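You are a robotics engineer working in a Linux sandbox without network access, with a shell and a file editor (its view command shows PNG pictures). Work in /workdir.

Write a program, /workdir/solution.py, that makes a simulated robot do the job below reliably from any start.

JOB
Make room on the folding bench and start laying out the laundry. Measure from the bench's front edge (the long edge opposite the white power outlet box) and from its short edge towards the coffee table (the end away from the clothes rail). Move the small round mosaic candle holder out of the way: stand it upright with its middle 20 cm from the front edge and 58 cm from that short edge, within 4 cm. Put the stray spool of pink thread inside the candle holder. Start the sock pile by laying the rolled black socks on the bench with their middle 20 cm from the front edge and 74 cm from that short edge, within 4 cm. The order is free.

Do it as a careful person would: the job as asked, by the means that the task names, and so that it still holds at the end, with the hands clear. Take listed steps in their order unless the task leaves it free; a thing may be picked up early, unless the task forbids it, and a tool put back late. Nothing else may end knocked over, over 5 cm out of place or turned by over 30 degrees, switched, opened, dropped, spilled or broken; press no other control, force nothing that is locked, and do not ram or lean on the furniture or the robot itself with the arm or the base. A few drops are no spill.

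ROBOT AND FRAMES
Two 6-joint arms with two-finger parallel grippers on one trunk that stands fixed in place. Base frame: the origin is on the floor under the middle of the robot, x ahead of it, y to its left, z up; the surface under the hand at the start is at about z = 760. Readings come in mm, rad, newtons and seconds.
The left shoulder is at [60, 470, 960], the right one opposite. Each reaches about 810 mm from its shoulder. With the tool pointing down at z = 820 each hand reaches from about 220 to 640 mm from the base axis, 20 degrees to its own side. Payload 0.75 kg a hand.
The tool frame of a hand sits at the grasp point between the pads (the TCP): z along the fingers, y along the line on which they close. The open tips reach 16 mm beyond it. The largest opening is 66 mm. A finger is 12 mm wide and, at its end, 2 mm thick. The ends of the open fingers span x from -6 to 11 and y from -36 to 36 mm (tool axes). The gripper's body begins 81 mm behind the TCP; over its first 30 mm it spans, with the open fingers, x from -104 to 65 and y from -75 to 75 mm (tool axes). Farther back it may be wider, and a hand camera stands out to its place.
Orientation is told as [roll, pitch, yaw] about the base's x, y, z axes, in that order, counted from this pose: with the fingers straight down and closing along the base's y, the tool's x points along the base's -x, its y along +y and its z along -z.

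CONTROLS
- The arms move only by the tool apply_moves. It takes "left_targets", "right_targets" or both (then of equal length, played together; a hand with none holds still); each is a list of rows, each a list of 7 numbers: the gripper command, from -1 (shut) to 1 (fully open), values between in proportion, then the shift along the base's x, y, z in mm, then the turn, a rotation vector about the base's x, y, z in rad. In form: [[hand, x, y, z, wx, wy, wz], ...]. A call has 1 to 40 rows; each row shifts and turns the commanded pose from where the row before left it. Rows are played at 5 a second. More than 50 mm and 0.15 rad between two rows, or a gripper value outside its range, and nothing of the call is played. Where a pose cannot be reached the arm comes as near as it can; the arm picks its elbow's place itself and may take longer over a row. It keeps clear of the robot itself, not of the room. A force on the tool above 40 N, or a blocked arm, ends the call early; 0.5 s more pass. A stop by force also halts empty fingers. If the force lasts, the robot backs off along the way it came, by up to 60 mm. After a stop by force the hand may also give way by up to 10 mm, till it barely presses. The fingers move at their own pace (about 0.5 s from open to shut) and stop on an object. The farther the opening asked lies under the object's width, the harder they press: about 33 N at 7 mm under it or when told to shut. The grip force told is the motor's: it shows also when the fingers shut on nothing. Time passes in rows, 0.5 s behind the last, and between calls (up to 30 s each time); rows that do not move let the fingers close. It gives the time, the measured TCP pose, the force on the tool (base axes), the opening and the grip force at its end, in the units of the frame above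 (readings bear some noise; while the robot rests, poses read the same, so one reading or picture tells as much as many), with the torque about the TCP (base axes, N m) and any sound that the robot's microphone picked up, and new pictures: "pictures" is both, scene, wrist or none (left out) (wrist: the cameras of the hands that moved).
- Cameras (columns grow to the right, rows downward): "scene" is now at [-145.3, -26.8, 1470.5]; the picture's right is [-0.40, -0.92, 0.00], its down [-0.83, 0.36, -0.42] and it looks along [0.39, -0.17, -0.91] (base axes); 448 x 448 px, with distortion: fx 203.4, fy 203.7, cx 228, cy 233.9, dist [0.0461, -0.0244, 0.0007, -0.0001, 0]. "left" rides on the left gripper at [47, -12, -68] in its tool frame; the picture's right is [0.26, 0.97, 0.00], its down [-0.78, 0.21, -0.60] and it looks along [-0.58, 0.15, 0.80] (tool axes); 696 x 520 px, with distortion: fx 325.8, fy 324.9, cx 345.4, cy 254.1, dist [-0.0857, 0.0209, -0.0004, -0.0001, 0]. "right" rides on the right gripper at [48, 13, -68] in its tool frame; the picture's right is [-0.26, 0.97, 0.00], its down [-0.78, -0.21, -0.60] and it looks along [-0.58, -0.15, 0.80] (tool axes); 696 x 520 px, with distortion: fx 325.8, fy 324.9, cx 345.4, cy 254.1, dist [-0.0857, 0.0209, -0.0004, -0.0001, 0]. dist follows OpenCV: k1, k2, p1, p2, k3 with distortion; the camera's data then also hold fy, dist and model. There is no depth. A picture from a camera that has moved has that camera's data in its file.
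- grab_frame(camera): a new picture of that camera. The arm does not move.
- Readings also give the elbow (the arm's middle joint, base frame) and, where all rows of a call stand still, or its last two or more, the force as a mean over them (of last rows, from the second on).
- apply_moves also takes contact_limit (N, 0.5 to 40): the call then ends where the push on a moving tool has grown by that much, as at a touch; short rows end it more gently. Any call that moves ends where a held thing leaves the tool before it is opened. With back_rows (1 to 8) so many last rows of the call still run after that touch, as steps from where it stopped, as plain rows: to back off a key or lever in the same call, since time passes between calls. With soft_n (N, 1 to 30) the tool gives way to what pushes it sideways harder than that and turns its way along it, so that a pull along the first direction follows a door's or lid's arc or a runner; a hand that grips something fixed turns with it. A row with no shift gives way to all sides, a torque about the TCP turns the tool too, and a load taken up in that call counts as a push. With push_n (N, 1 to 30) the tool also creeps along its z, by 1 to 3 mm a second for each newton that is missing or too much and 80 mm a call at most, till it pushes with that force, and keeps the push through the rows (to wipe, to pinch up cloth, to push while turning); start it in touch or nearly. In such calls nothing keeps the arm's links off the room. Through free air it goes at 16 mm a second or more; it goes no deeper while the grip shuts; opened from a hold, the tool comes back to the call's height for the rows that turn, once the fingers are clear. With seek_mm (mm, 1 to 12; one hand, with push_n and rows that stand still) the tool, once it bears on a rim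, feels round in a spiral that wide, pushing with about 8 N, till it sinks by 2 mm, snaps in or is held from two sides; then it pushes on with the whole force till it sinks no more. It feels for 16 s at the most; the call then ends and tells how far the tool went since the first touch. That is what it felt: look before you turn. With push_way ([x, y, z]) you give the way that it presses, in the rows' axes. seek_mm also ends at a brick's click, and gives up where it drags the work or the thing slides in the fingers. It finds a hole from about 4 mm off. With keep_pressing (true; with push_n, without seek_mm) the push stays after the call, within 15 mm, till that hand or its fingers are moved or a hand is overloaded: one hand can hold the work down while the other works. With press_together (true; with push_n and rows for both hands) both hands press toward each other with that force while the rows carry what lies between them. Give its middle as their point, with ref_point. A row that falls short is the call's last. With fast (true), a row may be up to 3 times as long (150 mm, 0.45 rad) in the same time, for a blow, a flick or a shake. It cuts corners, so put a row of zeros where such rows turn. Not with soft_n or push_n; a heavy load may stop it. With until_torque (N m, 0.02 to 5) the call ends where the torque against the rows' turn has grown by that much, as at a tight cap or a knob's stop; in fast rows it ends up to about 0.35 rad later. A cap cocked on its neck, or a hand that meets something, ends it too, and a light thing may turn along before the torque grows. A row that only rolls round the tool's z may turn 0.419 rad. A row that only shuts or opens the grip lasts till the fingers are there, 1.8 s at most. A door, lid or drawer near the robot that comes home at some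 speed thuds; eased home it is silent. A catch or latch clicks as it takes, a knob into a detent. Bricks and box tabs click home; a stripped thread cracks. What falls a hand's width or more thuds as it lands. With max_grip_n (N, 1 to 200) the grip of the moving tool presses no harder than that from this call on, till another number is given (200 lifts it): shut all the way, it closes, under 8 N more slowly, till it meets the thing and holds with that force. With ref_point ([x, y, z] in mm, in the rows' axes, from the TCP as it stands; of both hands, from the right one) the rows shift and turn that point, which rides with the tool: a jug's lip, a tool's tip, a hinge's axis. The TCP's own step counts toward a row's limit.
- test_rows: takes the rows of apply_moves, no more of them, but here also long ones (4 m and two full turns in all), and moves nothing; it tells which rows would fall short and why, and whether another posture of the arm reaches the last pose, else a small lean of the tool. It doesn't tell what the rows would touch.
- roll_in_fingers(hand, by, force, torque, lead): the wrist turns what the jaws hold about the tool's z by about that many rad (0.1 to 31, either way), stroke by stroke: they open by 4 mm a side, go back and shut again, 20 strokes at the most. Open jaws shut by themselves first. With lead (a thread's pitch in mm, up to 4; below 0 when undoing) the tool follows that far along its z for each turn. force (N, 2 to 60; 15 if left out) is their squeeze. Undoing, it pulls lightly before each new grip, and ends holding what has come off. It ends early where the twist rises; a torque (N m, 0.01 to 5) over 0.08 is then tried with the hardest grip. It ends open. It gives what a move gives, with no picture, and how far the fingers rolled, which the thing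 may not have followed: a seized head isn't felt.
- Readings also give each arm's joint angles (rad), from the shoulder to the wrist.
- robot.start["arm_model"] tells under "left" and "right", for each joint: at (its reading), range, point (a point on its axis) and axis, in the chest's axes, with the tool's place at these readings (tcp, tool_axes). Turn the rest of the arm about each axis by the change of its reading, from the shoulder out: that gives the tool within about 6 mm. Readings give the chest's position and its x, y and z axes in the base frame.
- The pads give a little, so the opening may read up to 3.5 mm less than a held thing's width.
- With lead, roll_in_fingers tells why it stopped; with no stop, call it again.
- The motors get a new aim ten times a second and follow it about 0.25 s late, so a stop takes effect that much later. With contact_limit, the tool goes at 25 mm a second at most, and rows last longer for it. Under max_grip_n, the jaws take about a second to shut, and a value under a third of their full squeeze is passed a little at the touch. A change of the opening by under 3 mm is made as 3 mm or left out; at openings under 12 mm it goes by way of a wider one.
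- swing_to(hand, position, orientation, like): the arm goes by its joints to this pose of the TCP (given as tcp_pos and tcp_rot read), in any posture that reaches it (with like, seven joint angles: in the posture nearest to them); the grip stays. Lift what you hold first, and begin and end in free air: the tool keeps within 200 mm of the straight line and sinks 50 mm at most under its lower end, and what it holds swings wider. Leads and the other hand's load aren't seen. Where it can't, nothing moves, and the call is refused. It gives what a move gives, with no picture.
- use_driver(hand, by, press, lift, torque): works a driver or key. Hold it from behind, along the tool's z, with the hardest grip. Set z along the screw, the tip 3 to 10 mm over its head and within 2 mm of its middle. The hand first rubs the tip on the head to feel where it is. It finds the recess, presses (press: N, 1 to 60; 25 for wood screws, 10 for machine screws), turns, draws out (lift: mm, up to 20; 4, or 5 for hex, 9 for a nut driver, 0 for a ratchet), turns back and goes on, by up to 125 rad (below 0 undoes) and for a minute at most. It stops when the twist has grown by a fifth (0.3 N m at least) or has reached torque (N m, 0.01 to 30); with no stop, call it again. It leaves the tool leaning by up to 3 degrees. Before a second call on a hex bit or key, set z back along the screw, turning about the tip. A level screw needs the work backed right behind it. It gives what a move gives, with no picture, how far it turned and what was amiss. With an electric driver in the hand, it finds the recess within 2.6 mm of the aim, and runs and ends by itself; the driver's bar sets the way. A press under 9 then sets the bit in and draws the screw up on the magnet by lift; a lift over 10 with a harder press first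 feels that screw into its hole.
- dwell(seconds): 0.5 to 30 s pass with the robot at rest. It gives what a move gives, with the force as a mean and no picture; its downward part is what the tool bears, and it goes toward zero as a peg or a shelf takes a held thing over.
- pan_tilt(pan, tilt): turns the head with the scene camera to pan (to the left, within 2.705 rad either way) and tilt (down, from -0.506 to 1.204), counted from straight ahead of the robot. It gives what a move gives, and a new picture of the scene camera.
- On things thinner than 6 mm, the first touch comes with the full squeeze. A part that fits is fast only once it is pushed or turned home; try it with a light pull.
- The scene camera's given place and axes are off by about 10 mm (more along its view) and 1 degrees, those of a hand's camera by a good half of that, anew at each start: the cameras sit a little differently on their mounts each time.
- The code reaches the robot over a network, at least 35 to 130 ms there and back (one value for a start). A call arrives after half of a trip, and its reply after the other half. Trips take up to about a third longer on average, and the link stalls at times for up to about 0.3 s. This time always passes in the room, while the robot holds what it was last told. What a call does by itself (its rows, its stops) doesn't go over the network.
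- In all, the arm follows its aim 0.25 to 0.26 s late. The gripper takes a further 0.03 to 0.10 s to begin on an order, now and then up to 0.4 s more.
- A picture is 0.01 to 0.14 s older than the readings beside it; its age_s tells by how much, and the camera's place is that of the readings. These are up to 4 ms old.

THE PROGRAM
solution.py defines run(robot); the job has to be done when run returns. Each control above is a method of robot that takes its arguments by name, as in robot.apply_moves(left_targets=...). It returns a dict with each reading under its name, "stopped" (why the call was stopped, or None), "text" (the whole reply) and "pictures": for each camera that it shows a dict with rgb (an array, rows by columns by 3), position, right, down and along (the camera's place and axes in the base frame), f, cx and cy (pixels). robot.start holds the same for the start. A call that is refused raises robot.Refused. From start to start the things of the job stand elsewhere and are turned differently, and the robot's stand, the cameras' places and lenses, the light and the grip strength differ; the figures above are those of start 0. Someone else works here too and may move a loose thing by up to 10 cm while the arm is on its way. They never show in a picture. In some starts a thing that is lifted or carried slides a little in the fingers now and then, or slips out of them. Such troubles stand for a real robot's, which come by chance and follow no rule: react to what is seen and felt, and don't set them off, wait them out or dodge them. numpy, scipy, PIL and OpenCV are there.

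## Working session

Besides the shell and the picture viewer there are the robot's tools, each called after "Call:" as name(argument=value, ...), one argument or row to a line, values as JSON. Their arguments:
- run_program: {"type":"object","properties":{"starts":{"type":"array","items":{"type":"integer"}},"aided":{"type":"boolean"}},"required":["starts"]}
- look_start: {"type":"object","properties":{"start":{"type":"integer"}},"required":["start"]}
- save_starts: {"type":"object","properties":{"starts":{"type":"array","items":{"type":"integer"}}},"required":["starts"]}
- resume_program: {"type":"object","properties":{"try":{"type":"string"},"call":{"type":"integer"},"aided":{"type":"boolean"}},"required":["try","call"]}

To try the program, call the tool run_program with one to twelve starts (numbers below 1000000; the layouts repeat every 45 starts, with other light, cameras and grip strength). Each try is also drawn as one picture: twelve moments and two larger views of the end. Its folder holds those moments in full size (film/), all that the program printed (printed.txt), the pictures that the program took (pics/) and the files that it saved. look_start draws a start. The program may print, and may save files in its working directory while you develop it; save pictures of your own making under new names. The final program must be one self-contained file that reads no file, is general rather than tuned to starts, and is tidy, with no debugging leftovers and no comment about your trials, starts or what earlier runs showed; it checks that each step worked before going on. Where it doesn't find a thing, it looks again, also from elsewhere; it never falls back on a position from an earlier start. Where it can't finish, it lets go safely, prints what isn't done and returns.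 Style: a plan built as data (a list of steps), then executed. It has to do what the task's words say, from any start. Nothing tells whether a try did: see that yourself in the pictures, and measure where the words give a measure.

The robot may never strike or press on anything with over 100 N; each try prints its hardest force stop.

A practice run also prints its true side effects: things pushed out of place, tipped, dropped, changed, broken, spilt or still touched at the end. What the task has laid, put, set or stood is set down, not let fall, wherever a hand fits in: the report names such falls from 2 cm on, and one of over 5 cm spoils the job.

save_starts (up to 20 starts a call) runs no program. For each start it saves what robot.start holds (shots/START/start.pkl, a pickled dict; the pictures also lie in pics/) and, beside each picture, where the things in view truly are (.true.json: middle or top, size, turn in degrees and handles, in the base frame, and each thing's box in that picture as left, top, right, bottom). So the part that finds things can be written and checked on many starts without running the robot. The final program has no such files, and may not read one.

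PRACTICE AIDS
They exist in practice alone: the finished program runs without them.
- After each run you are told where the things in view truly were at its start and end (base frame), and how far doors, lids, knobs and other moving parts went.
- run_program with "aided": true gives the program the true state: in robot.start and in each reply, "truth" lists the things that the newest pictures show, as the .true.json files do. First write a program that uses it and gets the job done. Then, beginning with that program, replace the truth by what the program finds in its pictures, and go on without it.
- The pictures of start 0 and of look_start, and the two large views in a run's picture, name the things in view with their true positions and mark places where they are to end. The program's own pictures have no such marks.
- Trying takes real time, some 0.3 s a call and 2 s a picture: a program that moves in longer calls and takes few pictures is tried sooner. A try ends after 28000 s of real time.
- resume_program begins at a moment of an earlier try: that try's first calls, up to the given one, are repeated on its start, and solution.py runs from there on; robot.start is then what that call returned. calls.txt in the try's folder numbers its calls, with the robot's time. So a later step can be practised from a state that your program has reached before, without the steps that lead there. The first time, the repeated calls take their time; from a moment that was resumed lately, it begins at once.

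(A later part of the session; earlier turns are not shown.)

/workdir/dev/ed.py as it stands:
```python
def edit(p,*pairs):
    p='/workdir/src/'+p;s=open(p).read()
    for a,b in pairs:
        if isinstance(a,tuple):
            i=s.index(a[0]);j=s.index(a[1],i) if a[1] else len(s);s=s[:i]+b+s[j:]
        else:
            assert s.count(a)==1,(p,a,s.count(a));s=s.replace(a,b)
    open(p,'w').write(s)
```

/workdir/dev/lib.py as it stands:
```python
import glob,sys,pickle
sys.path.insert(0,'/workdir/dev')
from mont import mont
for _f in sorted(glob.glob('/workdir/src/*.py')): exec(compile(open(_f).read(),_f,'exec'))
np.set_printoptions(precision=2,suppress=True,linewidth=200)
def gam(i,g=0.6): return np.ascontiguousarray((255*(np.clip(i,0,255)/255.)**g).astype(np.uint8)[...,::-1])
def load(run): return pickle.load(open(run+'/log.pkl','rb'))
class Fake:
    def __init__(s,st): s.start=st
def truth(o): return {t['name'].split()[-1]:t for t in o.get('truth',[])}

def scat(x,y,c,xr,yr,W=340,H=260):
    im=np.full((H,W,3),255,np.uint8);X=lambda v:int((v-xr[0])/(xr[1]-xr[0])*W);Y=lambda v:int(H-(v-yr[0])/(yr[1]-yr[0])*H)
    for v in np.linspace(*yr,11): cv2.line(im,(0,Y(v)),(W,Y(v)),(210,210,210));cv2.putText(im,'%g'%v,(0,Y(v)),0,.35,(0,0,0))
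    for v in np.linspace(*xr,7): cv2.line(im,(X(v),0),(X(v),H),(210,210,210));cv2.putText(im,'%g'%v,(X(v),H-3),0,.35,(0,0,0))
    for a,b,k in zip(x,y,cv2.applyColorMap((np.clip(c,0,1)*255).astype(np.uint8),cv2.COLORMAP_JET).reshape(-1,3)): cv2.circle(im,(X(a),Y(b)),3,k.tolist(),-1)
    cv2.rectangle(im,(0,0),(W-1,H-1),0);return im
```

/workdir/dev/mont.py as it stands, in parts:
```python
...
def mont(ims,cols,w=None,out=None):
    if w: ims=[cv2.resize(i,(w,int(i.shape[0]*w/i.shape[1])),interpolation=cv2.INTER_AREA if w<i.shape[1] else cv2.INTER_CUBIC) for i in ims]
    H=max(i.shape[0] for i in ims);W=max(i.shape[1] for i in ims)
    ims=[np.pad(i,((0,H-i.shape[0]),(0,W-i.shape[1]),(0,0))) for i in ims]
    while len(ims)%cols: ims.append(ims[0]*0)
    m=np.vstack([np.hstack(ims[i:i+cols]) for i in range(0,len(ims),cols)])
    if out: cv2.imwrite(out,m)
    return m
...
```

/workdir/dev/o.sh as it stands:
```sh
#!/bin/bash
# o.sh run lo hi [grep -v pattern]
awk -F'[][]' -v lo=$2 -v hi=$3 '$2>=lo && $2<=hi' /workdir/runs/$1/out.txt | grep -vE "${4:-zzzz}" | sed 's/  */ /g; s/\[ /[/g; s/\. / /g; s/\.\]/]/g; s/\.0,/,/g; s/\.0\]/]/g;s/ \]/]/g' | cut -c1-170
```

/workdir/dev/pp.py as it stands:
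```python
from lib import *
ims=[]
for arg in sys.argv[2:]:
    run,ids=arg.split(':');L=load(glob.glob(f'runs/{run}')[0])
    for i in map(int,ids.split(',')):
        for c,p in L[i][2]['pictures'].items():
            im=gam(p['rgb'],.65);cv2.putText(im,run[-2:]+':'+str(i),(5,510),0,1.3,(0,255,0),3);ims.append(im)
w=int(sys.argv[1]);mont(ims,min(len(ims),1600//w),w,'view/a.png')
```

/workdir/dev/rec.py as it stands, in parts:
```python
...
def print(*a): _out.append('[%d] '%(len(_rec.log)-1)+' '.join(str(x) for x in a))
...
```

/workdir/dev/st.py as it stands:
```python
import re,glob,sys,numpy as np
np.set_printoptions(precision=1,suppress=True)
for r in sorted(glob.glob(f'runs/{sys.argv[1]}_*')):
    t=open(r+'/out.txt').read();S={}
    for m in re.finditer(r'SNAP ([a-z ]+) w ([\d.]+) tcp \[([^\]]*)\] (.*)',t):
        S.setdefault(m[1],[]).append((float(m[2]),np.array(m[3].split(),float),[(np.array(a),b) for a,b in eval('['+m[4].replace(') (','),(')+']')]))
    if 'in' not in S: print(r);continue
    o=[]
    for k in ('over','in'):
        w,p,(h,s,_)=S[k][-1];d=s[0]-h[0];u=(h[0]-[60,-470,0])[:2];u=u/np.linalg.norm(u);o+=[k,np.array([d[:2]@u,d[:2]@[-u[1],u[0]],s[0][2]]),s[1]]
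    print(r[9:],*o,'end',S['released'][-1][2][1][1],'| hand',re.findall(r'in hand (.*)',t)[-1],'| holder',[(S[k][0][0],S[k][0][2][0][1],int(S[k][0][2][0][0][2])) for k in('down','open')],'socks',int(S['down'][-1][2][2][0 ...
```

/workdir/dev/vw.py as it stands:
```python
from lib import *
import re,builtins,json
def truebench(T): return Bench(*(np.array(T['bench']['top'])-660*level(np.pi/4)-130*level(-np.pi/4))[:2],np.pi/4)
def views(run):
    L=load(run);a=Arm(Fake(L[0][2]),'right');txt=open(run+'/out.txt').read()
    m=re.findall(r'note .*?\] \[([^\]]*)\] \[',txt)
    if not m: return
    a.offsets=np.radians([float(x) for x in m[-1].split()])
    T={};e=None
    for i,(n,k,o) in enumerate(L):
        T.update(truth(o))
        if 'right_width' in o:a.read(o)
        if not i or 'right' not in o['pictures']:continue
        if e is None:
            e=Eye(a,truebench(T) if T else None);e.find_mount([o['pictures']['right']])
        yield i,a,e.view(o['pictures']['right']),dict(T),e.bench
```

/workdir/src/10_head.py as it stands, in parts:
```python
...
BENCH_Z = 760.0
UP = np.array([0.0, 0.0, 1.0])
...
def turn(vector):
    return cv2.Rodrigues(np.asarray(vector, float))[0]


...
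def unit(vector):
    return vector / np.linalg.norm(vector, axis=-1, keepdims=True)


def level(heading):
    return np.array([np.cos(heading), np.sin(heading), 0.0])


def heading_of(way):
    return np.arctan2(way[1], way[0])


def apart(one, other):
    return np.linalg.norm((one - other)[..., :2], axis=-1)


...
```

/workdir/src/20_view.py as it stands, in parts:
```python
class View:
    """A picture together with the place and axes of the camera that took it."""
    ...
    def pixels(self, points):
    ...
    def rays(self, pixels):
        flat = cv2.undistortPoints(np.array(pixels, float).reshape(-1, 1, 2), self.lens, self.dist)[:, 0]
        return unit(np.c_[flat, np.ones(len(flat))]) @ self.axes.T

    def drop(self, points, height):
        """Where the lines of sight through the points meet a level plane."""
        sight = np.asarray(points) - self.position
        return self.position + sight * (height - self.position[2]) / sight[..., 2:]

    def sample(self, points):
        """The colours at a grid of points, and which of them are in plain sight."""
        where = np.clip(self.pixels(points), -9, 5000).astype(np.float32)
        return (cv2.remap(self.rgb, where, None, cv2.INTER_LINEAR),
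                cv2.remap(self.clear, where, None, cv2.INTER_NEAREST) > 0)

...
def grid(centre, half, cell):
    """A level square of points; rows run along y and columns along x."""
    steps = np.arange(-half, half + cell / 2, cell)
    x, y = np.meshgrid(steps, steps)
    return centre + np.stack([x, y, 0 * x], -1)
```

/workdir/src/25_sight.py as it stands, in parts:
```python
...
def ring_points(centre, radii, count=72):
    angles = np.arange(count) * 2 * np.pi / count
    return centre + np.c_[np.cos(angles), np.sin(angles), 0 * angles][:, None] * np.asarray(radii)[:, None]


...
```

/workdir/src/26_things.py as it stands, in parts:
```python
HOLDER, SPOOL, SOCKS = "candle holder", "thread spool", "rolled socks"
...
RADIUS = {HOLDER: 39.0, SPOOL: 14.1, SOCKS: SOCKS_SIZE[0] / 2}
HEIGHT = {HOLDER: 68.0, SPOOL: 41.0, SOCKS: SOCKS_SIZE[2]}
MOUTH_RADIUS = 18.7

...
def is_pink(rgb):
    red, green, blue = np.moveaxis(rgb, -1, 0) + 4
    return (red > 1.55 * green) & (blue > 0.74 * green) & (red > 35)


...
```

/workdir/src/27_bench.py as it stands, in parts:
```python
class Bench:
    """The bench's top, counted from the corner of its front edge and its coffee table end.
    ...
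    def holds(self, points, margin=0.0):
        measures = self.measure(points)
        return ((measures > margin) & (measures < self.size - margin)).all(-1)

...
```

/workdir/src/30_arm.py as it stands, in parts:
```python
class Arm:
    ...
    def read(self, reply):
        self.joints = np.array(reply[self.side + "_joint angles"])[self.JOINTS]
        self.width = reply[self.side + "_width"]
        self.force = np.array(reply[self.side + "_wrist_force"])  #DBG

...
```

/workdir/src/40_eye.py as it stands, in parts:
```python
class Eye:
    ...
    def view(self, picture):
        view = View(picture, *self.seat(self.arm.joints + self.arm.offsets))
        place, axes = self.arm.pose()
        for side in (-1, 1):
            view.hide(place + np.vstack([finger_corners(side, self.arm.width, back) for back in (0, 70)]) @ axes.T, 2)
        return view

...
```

```bash
cd /workdir && bash dev/o.sh 012_start23 32 38 "edge|note|easiest|route"; echo;  bash dev/o.sh 012_start20 20 27 "edge|note|easiest"; echo; bash dev/o.sh 012_start30 53 60 "edge|note|easiest"; python3 - <<'E'
import pickle
for s,ids in ((23,range(32,38)),(20,range(20,25)),(22,range(18,23)),(30,range(54,59))):
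    L=pickle.load(open(f'/workdir/runs/012_start{s}/log.pkl','rb'))
    for i in ids:
        n,k,o=L[i];print(s,i,n,o.get('t'),len(k.get('right_targets',[])),o.get('heard'),o.get('right_grasp_force'),[(t['centre'],t['tilt']) for t in o['truth'] if 'tilt' in t] if n=='grab_frame' else '')
E
python3 dev/pp.py 400 012_start23:32,34,37 012_start22:25 012_start30:58,61 012_start20:24
```

```text
[32] SNAP down w 3.1 tcp [334 -369 826] ([309, -359, 796], 6) ([571, -188, 781], 0) ([304, -201, 781], None)
[34] SNAP open w 10.1 tcp [334 -369 826] ([308, -358, 794], 0) ([571, -188, 781], 0) ([304, -201, 781], None)
[35] move [307 -331 885] [-1.2 -2 -0.5] [-0.01 0 0.01] q [0.94 0.07 2.29 -0.75 1.19 0.77] F [1.1 -2.9 -10.6] w 10.1
[36] move [316 -353 910] [-0.4 1.5 0.9] [-0 -0.01 0.01] q [0.44 -0.12 2.23 -0.05 1.09 0.05] F [-0.9 2.2 -10.1] w 66.0
[37] seen ('rolled socks', ([308., -197., 783]), ([4., 4]))
[38] move [316 -353 970] [-1 -0.2 -0.3] [-0 0 -0] q [0.43 -0.21 2.1 -0.04 1.3 0.05] F [1.2 1.5 -10.7] w 66.0

[20] route [436.28 -218.36 828] 28.0
[21] move [404 27 855] [-3.8 -1.1 0.1] [-0 0.01 0] q [0.87 0.69 1.33 0.46 0.74 0.6] F [0.7 0.4 -10.4] w 3.6
[22] SNAP lifted w 3.6 tcp [400 26 856] ([388, -4, 825], 9) ([553, -168, 781], 0) ([304, -130, 781], None)
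[23] While trying to stand the candle holder in its place: stopped in row 7 (right hand): the held thing left the tool; the commanded pose is now the measured one
[24] SNAP mishap w 0.0 tcp [420 -110 854] ([391, -50, 794], 0) ([553, -168, 781], 0) ([304, -130, 781], None)
[25] move [422 -132 885] [-2.5 -1.4 -4] [-0.01 0.01 0] q [0.55 0.43 1.72 0.7 0.9 -0.06] F [14.4 9.1 -5.3] w 0.0
[25] STEP stand the candle holder in its place
[26] move [407 -122 910] [0.2 0.4 0.2] [0.01 -0.01 -0.02] q [0.79 0.52 1.33 -0.04 1.33 -0.05] F [-10.2 -10.7 -1.9] w 65.5
[27] seen

[53] move [474 -188 841] [-0.7 0 -6.4] [0 0.01 0.01] q [0.63 0.5 1.66 -0.1 0.68 0.36] F [14.3 10.5 -5.2] w 26.6
[54] move [389 -239 841] [-1.8 0.1 -5.1] [0 0.01 0] q [0.7 0.27 2.06 -0.28 0.58 0.82] F [10.9 8.5 -5.4] w 26.6
[55] SNAP carried w 26.6 tcp [387 -239 836] ([317, -276, 794], 0) ([390, -233, 804], 1) ([304, -130, 781], None)
[56] move [389 -239 901] [-1.1 0 2.1] [0 0 -0] q [0.7 0.13 1.99 -0.22 0.78 0.75] F [0.5 0.9 -9.3] w 26.6
[57] While trying to put the spool into the candle holder: stopped in row 7 (right hand): the held thing left the tool; the commanded pose is now the measured one
[58] SNAP mishap w 0.0 tcp [308 -315 895] ([317, -276, 794], 0) ([421, -341, 779], 90) ([304, -130, 781], None)
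[59] move [314 -282 910] [-0.3 -1.6 -1.7] [-0.01 -0.01 0.01] q [0.64 -0.01 2.11 0.02 1.02 -0.03] F [-8.9 -7.4 -2.5] w 65.9
[60] seen ('candle holder', ([314., -281., 828]), ([-3., -5]))
[60] STEP put the spool into the candle holder
23 32 grab_frame None 0 None None [([309.0, -359.0, 796.0], 6), ([571.0, -188.0, 781.0], 0)]
23 33 apply_moves 40.2 3 None 0.2 
23 34 grab_frame None 0 None None [([308.0, -358.0, 794.0], 0), ([571.0, -188.0, 781.0], 0)]
23 35 apply_moves 42.5 8 None 0.1 
23 36 apply_moves 44.6 8 None 0.1 
23 37 grab_frame None 0 None None [([268.0, -414.0, 798.0], 78), ([571.0, -188.0, 781.0], 0)]
20 20 apply_moves 28.2 5 None 20.3 
20 21 apply_moves 29.6 4 None 20.0 
20 22 grab_frame None 0 None None [([388.0, -4.0, 825.0], 9), ([553.0, -168.0, 781.0], 0)]
20 23 apply_moves 32.0 11 None 15.6 
20 24 grab_frame None 0 None None [([391.0, -50.0, 794.0], 0), ([553.0, -168.0, 781.0], 0)]
22 18 apply_moves 26.6 5 None 33.1 
22 19 apply_moves 28.0 4 None 33.0 
22 20 grab_frame None 0 None None [([320.0, -82.0, 825.0], 8), ([523.0, -144.0, 781.0], 0)]
22 21 apply_moves 30.1 8 None 26.0 
22 22 grab_frame None 0 None None [([393.0, -135.0, 797.0], 49), ([523.0, -144.0, 781.0], 0)]
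30 54 apply_moves 68.9 6 None 23.8 
30 55 grab_frame None 0 None None [([317.0, -276.0, 794.0], 0), ([390.0, -233.0, 804.0], 1)]
30 56 apply_moves 70.6 5 None 24.0 
30 57 apply_moves 73.1 8 None 18.9 
30 58 grab_frame None 0 None None [([317.0, -276.0, 794.0], 0), ([421.0, -341.0, 779.0], 90)]
```

View /workdir/view/a.png

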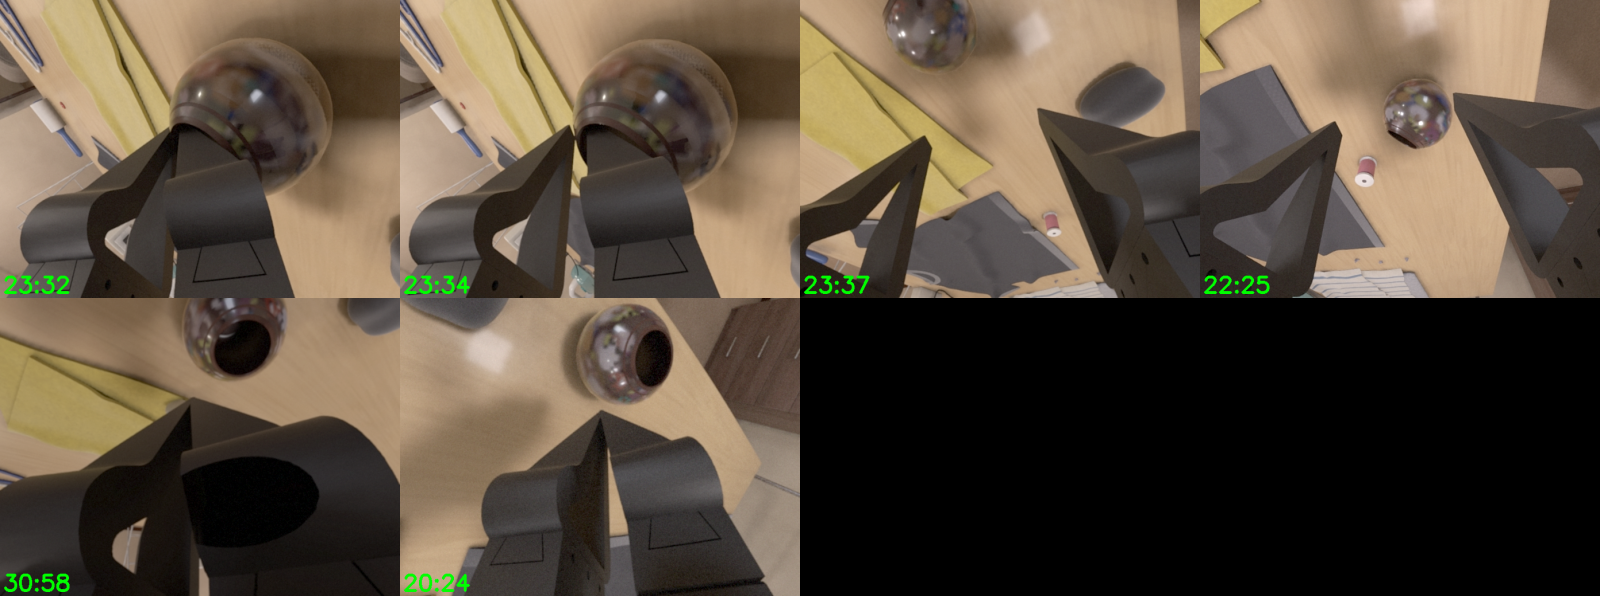

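```bash
cd /workdir && python3 - <<'E'
import pickle,glob,numpy as np
L=pickle.load(open('runs/012_start23/log.pkl','rb'))
rows=L[35][1]['right_targets'];print(np.round(rows,2))
open('solution.py','w').write(f'''
def run(robot):
    print('arm_model' in robot.start)
    rows={rows}
    for part in (rows[:2],rows[2:3],rows[3:4],rows[4:]):
        o=robot.apply_moves(right_targets=part,pictures='wrist')
        print(o['right_tcp_pos'],o['right_wrist_force'],o['right_width'],[(t['centre'],t['tilt']) for t in o['truth'] if 'holder' in t['name']])
''')
for r in sorted(glob.glob('runs/0*/log.pkl')):
    L=pickle.load(open(r,'rb'));s=[]
    for n,k,o in L:
        for t in o.get('truth',[]):
            if 'holder' in t['name'] and t.get('tilt',0)>20 and t['centre'][2]<803 and (t['tilt'],t['centre'][2]) not in s: s.append((t['tilt'],t['centre'][2]))
    if s:print(r,s)
E
head -36 runs/012_start23/calls.txt | tail -3 | cut -c1-150
```

```text
[[-7.000e-01  6.100e-01  1.086e+01  1.853e+01  2.000e-02 -3.000e-02
   1.000e-02]
 [-7.000e-01 -4.460e+00  5.030e+00  8.350e+00  0.000e+00  0.000e+00
  -0.000e+00]
 [-7.000e-01 -4.430e+00  5.030e+00  8.370e+00  0.000e+00  0.000e+00
  -0.000e+00]
 [-7.000e-01 -4.400e+00  5.020e+00  8.390e+00  0.000e+00  0.000e+00
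  -0.000e+00]
 [-7.000e-01 -4.370e+00  5.020e+00  8.400e+00  0.000e+00  0.000e+00
  -0.000e+00]
 [-7.000e-01 -4.340e+00  5.010e+00  8.420e+00  0.000e+00  0.000e+00
  -0.000e+00]
 [-7.000e-01 -4.320e+00  5.010e+00  8.430e+00  0.000e+00  0.000e+00
  -0.000e+00]
 [-7.000e-01  0.000e+00  0.000e+00  0.000e+00  0.000e+00  0.000e+00
   0.000e+00]]
runs/007_start12/log.pkl [(41, 798.0), (52, 797.0), (53, 797.0), (56, 797.0), (54, 797.0), (59, 797.0)]
runs/008_start12/log.pkl [(78, 797.0)]
runs/012_start22/log.pkl [(53, 797.0), (49, 797.0), (51, 797.0)]
runs/012_start23/log.pkl [(73, 798.0), (78, 798.0)]
34 40.3 s grab_frame
35 42.5 s apply_moves
36 44.6 s apply_moves
```

Call:
resume_program(
  try="012_start23",
  call=34,
  aided=true,
)

```text
start 23: the program ran to its end; ended at 44 s after 4 calls; force stops 0; side effects: none; picture: runs/013_start23/film.png
truly, at the start (base frame, mm): mosaic candle holder middle [384.0, -138.0, 794.0], turned 65.0 degrees; front of the bench top [318.0, -247.0, 760.0], turned -135.0 degrees; thread spool middle [571.0, -188.0, 781.0], turned 16.0 degrees; rolled socks middle [304.0, -201.0, 781.0]; washcloth middle [443.0, -497.0, 766.0], its own corners [[452.0, -330.0, 763.0], [277.0, -568.0, 763.0], [311.0, -535.0, 769.0], [544.0, -363.0, 763.0]], 59% lying open
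truly, at the end (base frame, mm): mosaic candle holder middle [309.0, -363.0, 794.0], turned 39.0 degrees; front of the bench top [318.0, -247.0, 760.0], turned -135.0 degrees; thread spool middle [571.0, -188.0, 781.0], turned 16.0 degrees; rolled socks middle [304.0, -201.0, 781.0]; washcloth middle [443.0, -497.0, 766.0], its own corners [[452.0, -330.0, 763.0], [277.0, -568.0, 763.0], [311.0, -535.0, 769.0], [544.0, -363.0, 763.0]], 59% lying open
True
[328.9, -369.5, 850.5] [-0.7, -2.5, -10.6] 10.1 [([310.0, -364.0, 795.0], 2)]
[324.5, -364.6, 858.9] [-0.1, -2.2, -10.8] 10.1 [([309.0, -363.0, 794.0], 0)]
[320.6, -359.3, 867.9] [0.1, -2.6, -11.1] 10.1 [([309.0, -363.0, 794.0], 0)]
[309.0, -343.4, 893.1] [0.7, -1.7, -11.0] 10.1 [([309.0, -363.0, 794.0], 0)]
```

```bash
cd /workdir && python3 - <<'E'
import pickle,glob,numpy as np
L=pickle.load(open('runs/012_start23/log.pkl','rb'))
for i in (33,35):print(L[i][2]['right_tcp_pos'],L[i][2]['right_joint angles'])
E
python3 dev/st.py 012; python3 - <<'E'
import re,glob,numpy as np
for run in ('009','010','012'):
    X={}
    for r in sorted(glob.glob(f'/workdir/runs/{run}_*')):
        l=open(r+'/out.txt').read().split('\n')
        for a,b in zip(l,l[1:]):
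            m=re.search(r'move \[.*?\] \[(.*?)\]',a);k=re.search(r'SNAP (lifted|carried|at grip|over)',b)
            if m and k and abs(float(m[1].split()[2]))<15: X.setdefault(k[1],[]).append(list(map(float,m[1].split())))
    print(run,*[f'{k}: {np.mean(v,0).round(1)} {np.std(v,0).round(1)}' for k,v in X.items()])
E
```

```text
[337.7, -378.8, 834.4] [0.784, 0.23, 0.0, 2.358, -0.93, 0.96, 0.89]
[308.9, -343.9, 893.6] [0.941, 0.073, 0.0, 2.288, -0.75, 1.189, 0.771]
start17 over [  3.6   0.1 868. ] 1 in [  1.9   1.2 817. ] 1 end 0 | hand [ 4.   -0.66 10.41] | holder [(3.5, 6, 796), (9.2, 3, 795)] socks 784
start19 over [ -2.6  -1.8 869. ] 0 in [  1.4   0.2 817. ] 0 end 0 | hand [ 4.82  0.47 12.08] | holder [(3.3, 5, 796), (10.2, 0, 794)] socks 782
start20 over [ -1.2  -1.6 866. ] 0 in [  2.4  -1.8 813. ] 0 end 0 | hand [ 5.31  0.94 12.54] | holder [(3.2, 6, 796), (10.3, 0, 794)] socks 781
start21 over [ -0.9  -3.  869. ] 0 in [  0.8  -0.6 814. ] 0 end 0 | hand [ 4.7   1.39 10.84] | holder [(2.8, 6, 796), (9.7, 0, 794)] socks 781
runs/012_start22
runs/012_start23
start24 over [ -1.2  -1.6 869. ] 0 in [  2.2  -0.4 816. ] 0 end 0 | hand [0.85 1.06 5.96] | holder [(3.5, 5, 796), (10.6, 1, 794)] socks 785
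start26 over [ -0.5  -0.8 870. ] 0 in [  0.8  -0.5 816. ] 0 end 0 | hand [ 3.36 -0.13 10.61] | holder [(2.9, 6, 796), (10.1, 0, 794)] socks 783
start27 over [  0.2  -1.4 869. ] 0 in [  3.   -0.9 815. ] 0 end 0 | hand [ 1.62 -0.53  9.73] | holder [(3.3, 4, 795), (10.4, 0, 794)] socks 782
start28 over [  0.   0. 869.] 1 in [  0.9  -0.5 816. ] 0 end 0 | hand [ 3.43 -0.39 10.96] | holder [(3.2, 5, 796), (10.1, 0, 794)] socks 784
start29 over [ -1.2  -1.6 868. ] 0 in [  0.8  -0.6 815. ] 0 end 0 | hand [ 4.32 -0.69 10.28] | holder [(3.1, 7, 796), (10.1, 0, 794)] socks 782
runs/012_start30
009 at grip: [0.5 0.7 0.4] [1.3 1.  1.9] lifted: [0.5 1.1 4.8] [1.9 1.6 2.3] carried: [-0.4  0.  -2.1] [1.4 1.1 2.9] over: [-0.6 -0.9 -0.9] [1.4 0.8 1. ]
010 at grip: [0.3 0.8 0.5] [0.8 0.9 1. ] lifted: [-0.8 -0.4 -0.1] [1.2 1.2 2. ] carried: [-0.  -0.2 -2.5] [1.1 1.4 3. ] over: [-0.3 -1.1 -0.8] [0.7 0.8 1. ]
012 at grip: [0.4 0.7 0.5] [1.  1.  1.8] lifted: [-0.6 -0.   1.6] [1.4 1.4 2.3] carried: [-0.  -0.2 -2.7] [0.9 1.3 3.8] over: [-0.3 -1.2 -0.8] [0.8 0.9 0.6]
```

```bash
cd /workdir && cat > dev/t37.py <<'E'
from vw import *
ims=[]
for run,key in (('22','holder'),('23','holder'),('30','spool')):
    n=0;seen=[]
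    for i,a,v,T,B in views('runs/012_start'+run):
        t=T[key];c=np.array(t['centre'])
        if t['tilt']<30 or v.sample(ring_points(c,[25]))[1].mean()<.9 or any(apart(s,v.position)<20 for s in seen): continue
        seen.append(v.position);n+=1
        if n==1:print(t)
        x,y=v.pixels(c);r=60*325/np.linalg.norm(c-v.position)
        im=cv2.resize(gam(cv2.getRectSubPix(v.rgb,(int(2*r),int(2*r)),(float(x),float(y)))),(200,200));cv2.putText(im,f'{run}:{i} {np.linalg.norm(c-v.position):.0f}',(2,12),0,.5,(0,255,0));ims.append(im)
        if n>=6:break
mont(ims,8,200,'view/a.png')
E
python3 dev/t37.py
```

```text
{'name': 'mosaic candle holder', 'centre': [395.0, -136.0, 797.0], 'size': [78.0, 76.0, 68.0], 'yaw': -99.0, 'tilt': 51, 'foot_top_z': [745.0, 849.0]}
{'name': 'mosaic candle holder', 'centre': [268.0, -414.0, 798.0], 'size': [78.0, 76.0, 68.0], 'yaw': 20.0, 'tilt': 78, 'foot_top_z': [747.0, 848.0]}
{'name': 'thread spool', 'centre': [421.0, -336.0, 778.0], 'size': [28.0, 28.0, 43.0], 'yaw': -89.0, 'tilt': 90, 'foot_top_z': [759.0, 798.0]}
```

View /workdir/view/a.png

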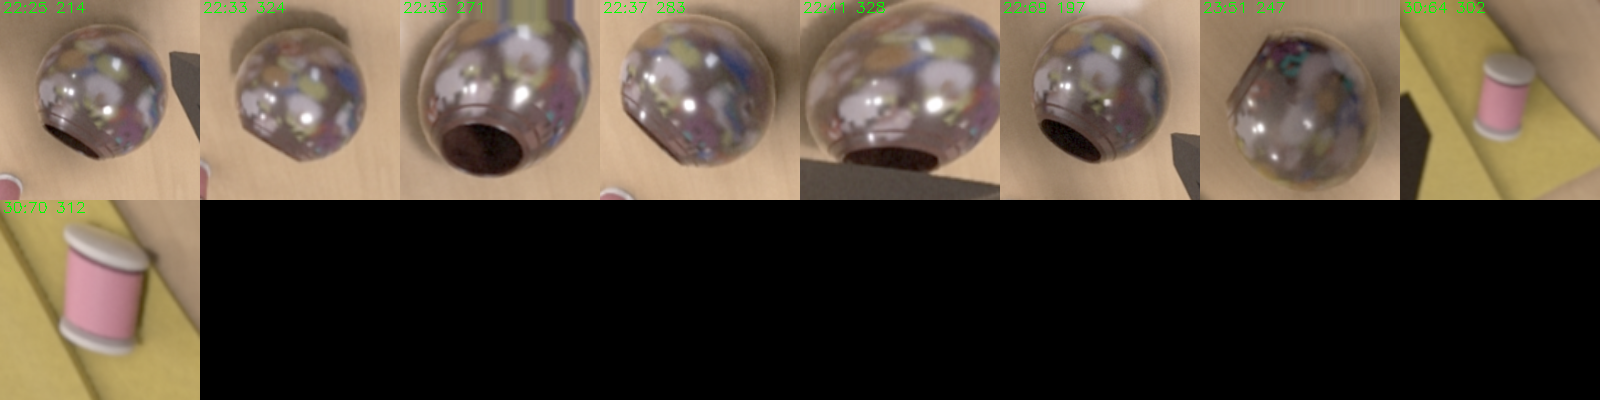

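```bash
cd /workdir && cat > dev/mkviews.py <<'E'
from vw import *
out=[]
for run in sorted(sum((glob.glob('runs/'+p) for p in sys.argv[2:]),[])):
    seen=[]
    for i,a,v,T,B in views(run):
        if a.width<60 or any(np.linalg.norm(s-v.position)<25 for s in seen): continue
        seen.append(v.position);d=dict(v.__dict__);d['rgb']=v.rgb.astype(np.uint8)
        out.append((run[5:],i,d,T,B.__dict__))
pickle.dump(out,open(sys.argv[1],'wb'));print(len(out))
E
cat >> dev/vw.py <<'E'
def stored(f):
    for run,i,d,T,b in pickle.load(open(f,'rb')):
        v=View.__new__(View);v.__dict__=dict(d,rgb=d['rgb'].astype(np.float32));B=Bench.__new__(Bench);B.__dict__=b
        yield run,i,v,T,B
def window(view):
    near = view.drop(view.position + view.rays([view.lens[0, 2], 150])[0], BENCH_Z + 40)
    return near,min(1.2 * np.linalg.norm(near - view.position), 320)
E
python3 dev/mkviews.py /tmp/v1.pkl '010_*' '012_*'
cat > dev/t38.py <<'E'
from vw import *
def ballmap(view,near,half,bench):
    points=grid(np.r_[near[:2],797],half,2)
    rgb,clear=view.sample(points)
    tint=np.diff(np.log(rgb+15))
    rough=np.linalg.norm(ndimage.gaussian_filter(tint,(1,1,0))-ndimage.gaussian_filter(tint,(2.2,2.2,0)),axis=-1)
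    rough*=ndimage.binary_erosion(clear&bench.holds(points,-30),iterations=2)
    disc=np.hypot(*np.mgrid[-8:9,-8:9])<8.3
    return points[::2,::2],ndimage.gaussian_filter(ndimage.percentile_filter(rough[::2,::2],25,footprint=disc),1.5),rgb,rough
pos=[];neg=[];ims=[]
for run,i,v,T,B in stored('/tmp/v1.pkl'):
    c=np.array(T['holder']['centre']);c[2]=797
    P,S,rgb,ro=ballmap(v,*window(v),B);near=apart(P,c)<70;S*=unit(v.position-P)[...,2]>.7
    neg.append((S[~near].max(),run,i,P[~near][S[~near].argmax()].round()))
    if v.sample(ring_points(c,[40]))[1].mean()>.9 and unit(v.position-c)[2]>.75 and near.any():
        pos.append((S[near].max(),apart(P[near][S[near].argmax()],c),T['holder']['tilt']))
        if len(ims)<16 and (T['holder']['tilt']>9 or len(pos)%20==0): P,S,rgb,ro=ballmap(v,c,100,B);ims+=[gam(rgb),gam(np.dstack([ro*3000]*3),1)]
pos=np.array(pos);print(len(pos),np.percentile(pos[:,:2]*[1000,1],[0,5,50,95,100],0).T,pos[pos[:,2]>9]*[1000,1,1])
for n in sorted(neg,key=lambda x:-x[0])[:6]:print(n)
mont(ims,8,200,'view/a.png')
E
python3 dev/t38.py
```

```text
298
64 [[13.79 15.45 18.46 21.46 26.36]
 [ 0.72  1.73  7.29 14.25 30.44]] [[20.8   6.35 51.  ]
 [20.5   9.45 51.  ]
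 [25.17  8.87 51.  ]
 [21.47  8.38 51.  ]
 [17.89  3.55 51.  ]
 [17.67  5.03 51.  ]]
(np.float32(0.017409971), '012_start30', 70, array([ 409., -322.,  797.]))
(np.float32(0.016973048), '012_start30', 64, array([ 408., -328.,  797.]))
(np.float32(0.01513965), '010_start10', 55, array([ 588., -121.,  797.]))
(np.float32(0.013354831), '010_start10', 46, array([ 551., -160.,  797.]))
(np.float32(0.01311044), '012_start23', 43, array([ 572., -189.,  797.]))
(np.float32(0.012577561), '010_start17', 13, array([ 551., -125.,  797.]))
```

View /workdir/view/a.png

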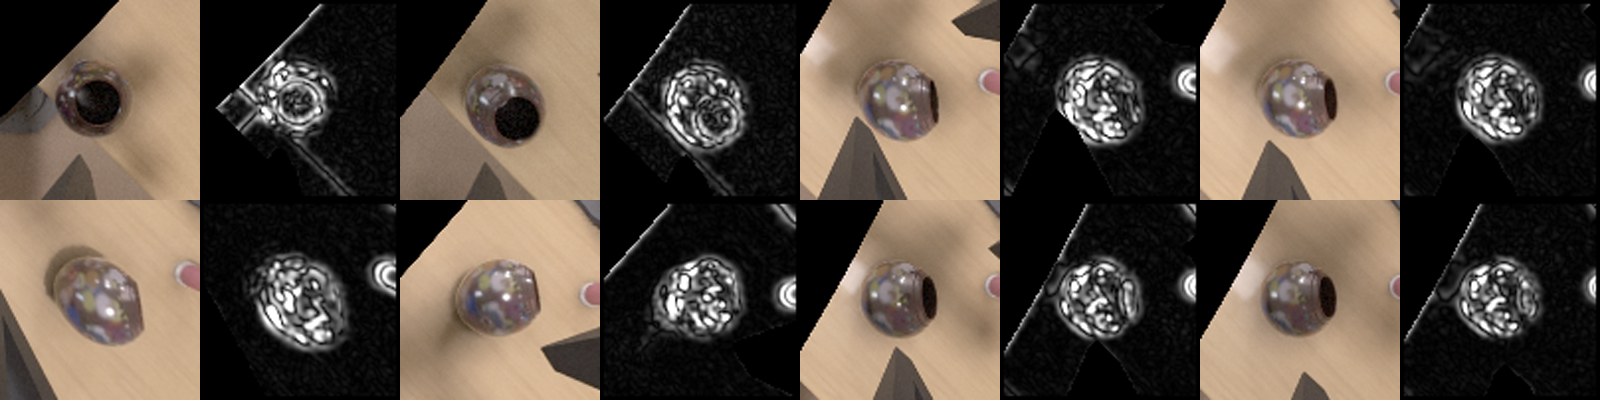

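```bash
cd /workdir && cat > src/26b_fallen.py <<'E'


def find_ball(view, near, half, bench):
    """Roughly where the holder's many-coloured glass is, however it lies."""
    points = grid(np.r_[near[:2], BENCH_Z + BALL_RADIUS], half, 2)
    rgb, clear = view.sample(points)
    fine, coarse = (ndimage.gaussian_filter(np.diff(np.log(rgb + 15)), (blur, blur, 0)) for blur in (1, 2.2))
    motley = (np.linalg.norm(fine - coarse, axis=-1) > 0.009) & clear & bench.holds(points, -30) & ~is_pink(rgb)
    disc = np.hypot(*np.mgrid[-18:19, -18:19]) < 18.5
    cover = ndimage.gaussian_filter(cv2.filter2D(1.0 * motley, -1, disc / disc.sum()), 2)
    cover *= unit(view.position - points)[..., 2] > 0.6
    return points.reshape(-1, 3)[cover.argmax()], cover.max()


def find_tilt(view, ball):
    """The holder's centre and axis, from the black oval of its mouth."""
    points = grid(ball, 60, 0.5)
    rgb, clear = view.sample(points)
    shade = ndimage.gaussian_filter(rgb.mean(-1), 1.5)
    black = ndimage.binary_opening(clear & (shade < 0.33 * np.percentile(shade[apart(points, ball) < 35], 60)),
                                   iterations=4)
    contours, _ = cv2.findContours(black.astype(np.uint8), cv2.RETR_EXTERNAL, cv2.CHAIN_APPROX_NONE)

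    def posed(guess):
        return ball + [guess[0], guess[1], 0], turn([guess[2], guess[3], 0]) @ UP

    def misfit(guess, rays):
        centre, axis = posed(guess)
        mouth = centre + MOUTH_OFFSET * axis - view.position
        gaps = np.linalg.norm(rays * (mouth @ axis / (rays @ axis))[:, None] - mouth, axis=1) - MOUTH_RADIUS
        return np.r_[gaps, guess[:2] / 8]

    for contour in sorted(contours, key=len, reverse=True)[:3]:
        columns, rows = contour[np.linspace(0, len(contour) - 1, 50).astype(int), 0].T
        rays = unit(points[rows, columns] - view.position)
        sight = unit(rays.mean(0))
        aside = view.position + sight * ((ball - view.position) @ sight) - ball
        axis = unit(aside - sight * np.sqrt(max(MOUTH_OFFSET ** 2 - aside @ aside, 150)))
        fit = least_squares(misfit, [0, 0, -axis[1], axis[0]], args=(rays,), loss="soft_l1", x_scale=[30, 30, 1, 1])
        if np.mean(np.abs(fit.fun) < 1.5) > 0.8 and np.hypot(*fit.x[:2]) < 18:
            return posed(fit.x)
    return None


def thread_shape(view, points, centre, axis):
    """Which of the points have the thread of a spool with this centre and axis in their line of sight."""
    rays, eye = unit(points - view.position), view.position - centre
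    across, aside = np.cross(rays, axis), np.cross(eye, axis)
    pace = np.linalg.norm(across, axis=-1)
    nearest = -(across @ aside) / pace ** 2
    miss = np.linalg.norm(aside + nearest[..., None] * across, axis=-1)
    entry = nearest - np.sqrt(np.maximum(THREAD_RADIUS ** 2 - miss ** 2, 0)) / pace
    return (miss < THREAD_RADIUS) & (np.abs(eye @ axis + entry * (rays @ axis)) < THREAD_LENGTH / 2)


def find_thread(view, near, half, bench):
    """The centre and axis of a spool that lies on its side, from the shape of its pink thread."""
    points = grid(np.r_[near[:2], BENCH_Z + RADIUS[SPOOL]], half, 2)
    rgb, clear = view.sample(points)
    cover = ndimage.gaussian_filter(1.0 * (is_pink(rgb) & clear & bench.holds(points)), 5)
    centre = points.reshape(-1, 3)[cover.argmax()]
    points = grid(centre, 40, 1)
    pink = is_pink(ndimage.gaussian_filter(view.sample(points)[0], (1, 1, 0)))
    axes = [UP] + [level(heading) for heading in np.arange(0, np.pi, 0.06)]
    shapes = np.array([thread_shape(view, points, centre, axis) for axis in axes])
    overlaps = (shapes & pink).sum((1, 2)) / (shapes | pink).sum((1, 2)).clip(1)
    return centre, axes[overlaps.argmax()], overlaps, cover.max(), pink, shapes[overlaps.argmax()]
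E
mv src/26b_fallen.py src/28_fallen.py
python3 - <<'E'
import sys;sys.path.insert(0,'/workdir/dev')
from ed import edit
edit('26_things.py',('MOUTH_RADIUS = 18.7','BALL_RADIUS, MOUTH_OFFSET, MOUTH_RADIUS = 37.5, 33.0, 18.7\nTHREAD_RADIUS, THREAD_LENGTH = 12.7, 34.0'))
E
cat > dev/t38.py <<'E'
from vw import *
pos=[];neg=[];ims=[];til=[];sp=[]
for run,i,v,T,B in stored('/tmp/v1.pkl'):
    c=np.array(T['holder']['centre']);c[2]=797
    p,s=find_ball(v,*window(v),B)
    if apart(p,c)>60: neg.append((round(s,2),run,i,p.round()))
    if v.sample(ring_points(c,[40]))[1].mean()>.9 and unit(v.position-c)[2]>.7:
        pos.append((s,apart(p,c),T['holder']['tilt']));f=find_tilt(v,p)
        til.append([T['holder']['tilt'],*([apart(f[0],c),np.degrees(np.arccos(f[1][2])),np.degrees(heading_of(f[1]))] if f else [np.nan]*3)])
    c=np.array(T['spool']['centre']);f=find_thread(v,*window(v),B)
    if f[3]>.3:
        sp.append([T['spool']['tilt'],apart(f[0],c),f[2][0],f[2][1:].max(),f[3],unit(v.position-c)[2]])
    if (T['spool']['tilt']>50 and i in(64,70)) or (f[3]>.3 and len(sp)%8==0): ims+=[gam(v.sample(grid(f[0],40,1))[0]),np.dstack([f[4],f[5],f[4]]).astype(np.uint8)*255]
pos=np.array(pos);print(len(pos),np.percentile(pos[:,:2],[0,5,50,95,100],0).T)
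for n in sorted(neg,key=lambda x:-x[0])[:4]:print(n)
til=np.array(til);u=til[:,0]<9;print(np.isnan(til[u,1]).mean(),np.nanpercentile(til[u,1:3],[50,90,100],0).T,til[~u])
sp=np.array(sp);print(len(sp),sp[np.argsort(sp[:,2]-sp[:,3])[:8]])
mont([cv2.resize(m,(160,160)) for m in ims],10,160,'view/a.png')
E
python3 dev/t38.py
```

```text
70 [[ 0.83  0.85  0.88  0.92  0.93]
 [ 0.46  1.41  7.97 21.88 33.56]]
(np.float64(0.79), '012_start21', 84, array([ 275., -102.,  798.]))
(np.float64(0.78), '010_start4', 75, array([ 207., -202.,  798.]))
(np.float64(0.78), '010_start4', 77, array([ 212., -198.,  798.]))
(np.float64(0.78), '012_start29', 85, array([ 229., -146.,  798.]))
0.625 [[ 8.77 14.1  18.23]
 [ 8.01 13.23 15.99]] [[51.     nan   nan   nan]
 [51.    4.88 54.36 -8.86]
 [51.     nan   nan   nan]
 [51.     nan   nan   nan]
 [51.    4.43 53.65 -8.73]
 [51.    4.64 54.22 -8.3 ]]
104 [[ 0.   13.48  0.36  0.69  0.55  0.55]
 [90.    4.9   0.38  0.7   0.69  0.86]
 [ 0.   12.78  0.01  0.26  0.31  0.9 ]
 [90.    2.83  0.48  0.72  0.75  0.8 ]
 [ 0.   12.7   0.07  0.31  0.36  0.86]
 [ 0.   14.65  0.02  0.26  0.3   0.9 ]
 [ 0.   12.76  0.48  0.72  0.78  0.51]
 [ 0.    2.13  0.02  0.25  0.31  0.9 ]]
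```

View /workdir/view/a.png

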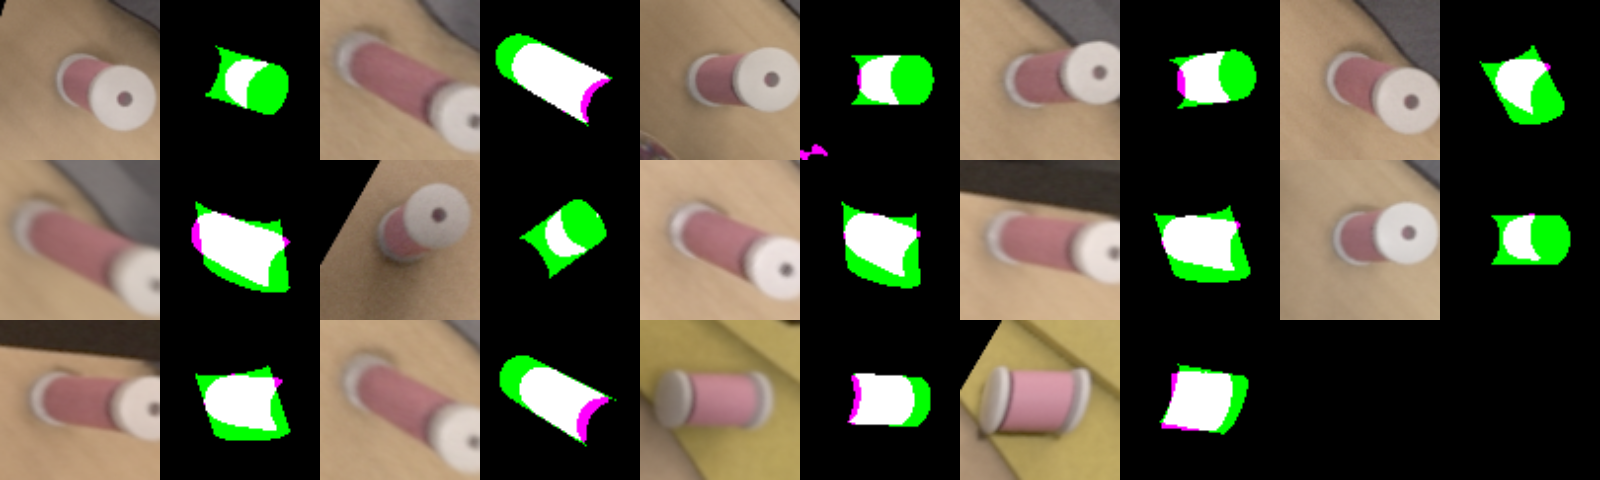

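```bash
cd /workdir && cat > dev/t39.py <<'E'
from vw import *
K=[(o,b,c) for o in (15,30) for b in ((1,2.2),(.7,1.4)) for c in (.012,.02,.03)];pos={k:[] for k in K};neg={k:[] for k in K}
disc = np.hypot(*np.mgrid[-19:20, -19:20]) < 19.5
for run,i,v,T,B in stored('/tmp/v1.pkl'):
    c=np.array(T['holder']['centre']);c[2]=797;near,half=window(v)
    P=grid(np.r_[near[:2],797.5],half,2);rgb,clear=v.sample(P)
    m=ndimage.binary_erosion(clear&B.holds(v.drop(P,760),-15),iterations=2)&~ndimage.binary_dilation(ndimage.binary_erosion(is_pink(rgb),iterations=3),iterations=6);ok=unit(v.position-P)[...,2]>.6
    good=v.sample(ring_points(c,[40]))[1].mean()>.9 and unit(v.position-c)[2]>.7;far=apart(P,c)>60
    for k in K:
        f,g=(ndimage.gaussian_filter(np.diff(np.log(rgb+k[0])),(b,b,0)) for b in k[1])
        S=cv2.filter2D(np.minimum(np.linalg.norm(f-g,axis=-1)/k[2],1)*m,-1,disc/disc.sum())*ok
        neg[k].append(S[far].max())
        if good:pos[k].append([S[~far].max(),apart(P[~far][S[~far].argmax()],c)])
for k in K:print(k,*np.percentile(pos[k],[0,10,50,90,100],0).T,np.sort(neg[k])[[-30,-5,-1]])
E
python3 dev/t39.py
```

```text
(15, (1, 2.2), 0.012) [0.91 0.94 0.96 0.97 0.99] [ 0.19  3.19  6.54 16.2  29.17] [0.82 0.86 0.87]
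(15, (1, 2.2), 0.02) [0.84 0.88 0.9  0.92 0.96] [ 0.19  3.    6.55 15.1  29.17] [0.69 0.74 0.77]
(15, (1, 2.2), 0.03) [0.75 0.79 0.82 0.84 0.9 ] [ 1.08  2.42  6.77 14.3  27.24] [0.59 0.63 0.69]
(15, (0.7, 1.4), 0.012) [0.89 0.92 0.93 0.95 0.96] [ 0.62  2.39  6.2  11.89 17.21] [0.8  0.86 0.88]
(15, (0.7, 1.4), 0.02) [0.79 0.81 0.85 0.88 0.91] [ 0.23  2.16  6.51 11.72 27.24] [0.64 0.7  0.75]
(15, (0.7, 1.4), 0.03) [0.65 0.7  0.73 0.78 0.83] [ 0.23  2.14  5.83 11.4  27.86] [0.5  0.56 0.59]
(30, (1, 2.2), 0.012) [0.86 0.91 0.92 0.95 0.98] [ 0.71  3.39  7.85 16.12 29.45] [0.76 0.8  0.84]
(30, (1, 2.2), 0.02) [0.77 0.81 0.83 0.87 0.93] [ 0.71  3.17  7.01 14.46 29.45] [0.64 0.69 0.75]
(30, (1, 2.2), 0.03) [0.65 0.68 0.72 0.76 0.85] [ 1.61  3.17  6.77 14.24 28.6 ] [0.55 0.6  0.65]
(30, (0.7, 1.4), 0.012) [0.82 0.85 0.88 0.91 0.93] [ 0.17  2.16  6.47 11.72 28.6 ] [0.72 0.77 0.8 ]
(30, (0.7, 1.4), 0.02) [0.69 0.72 0.76 0.79 0.82] [ 0.23  2.4   6.3  12.56 28.6 ] [0.55 0.6  0.62]
(30, (0.7, 1.4), 0.03) [0.54 0.58 0.62 0.66 0.7 ] [ 1.29  2.59  5.83 12.72 27.86] [0.42 0.47 0.49]
```

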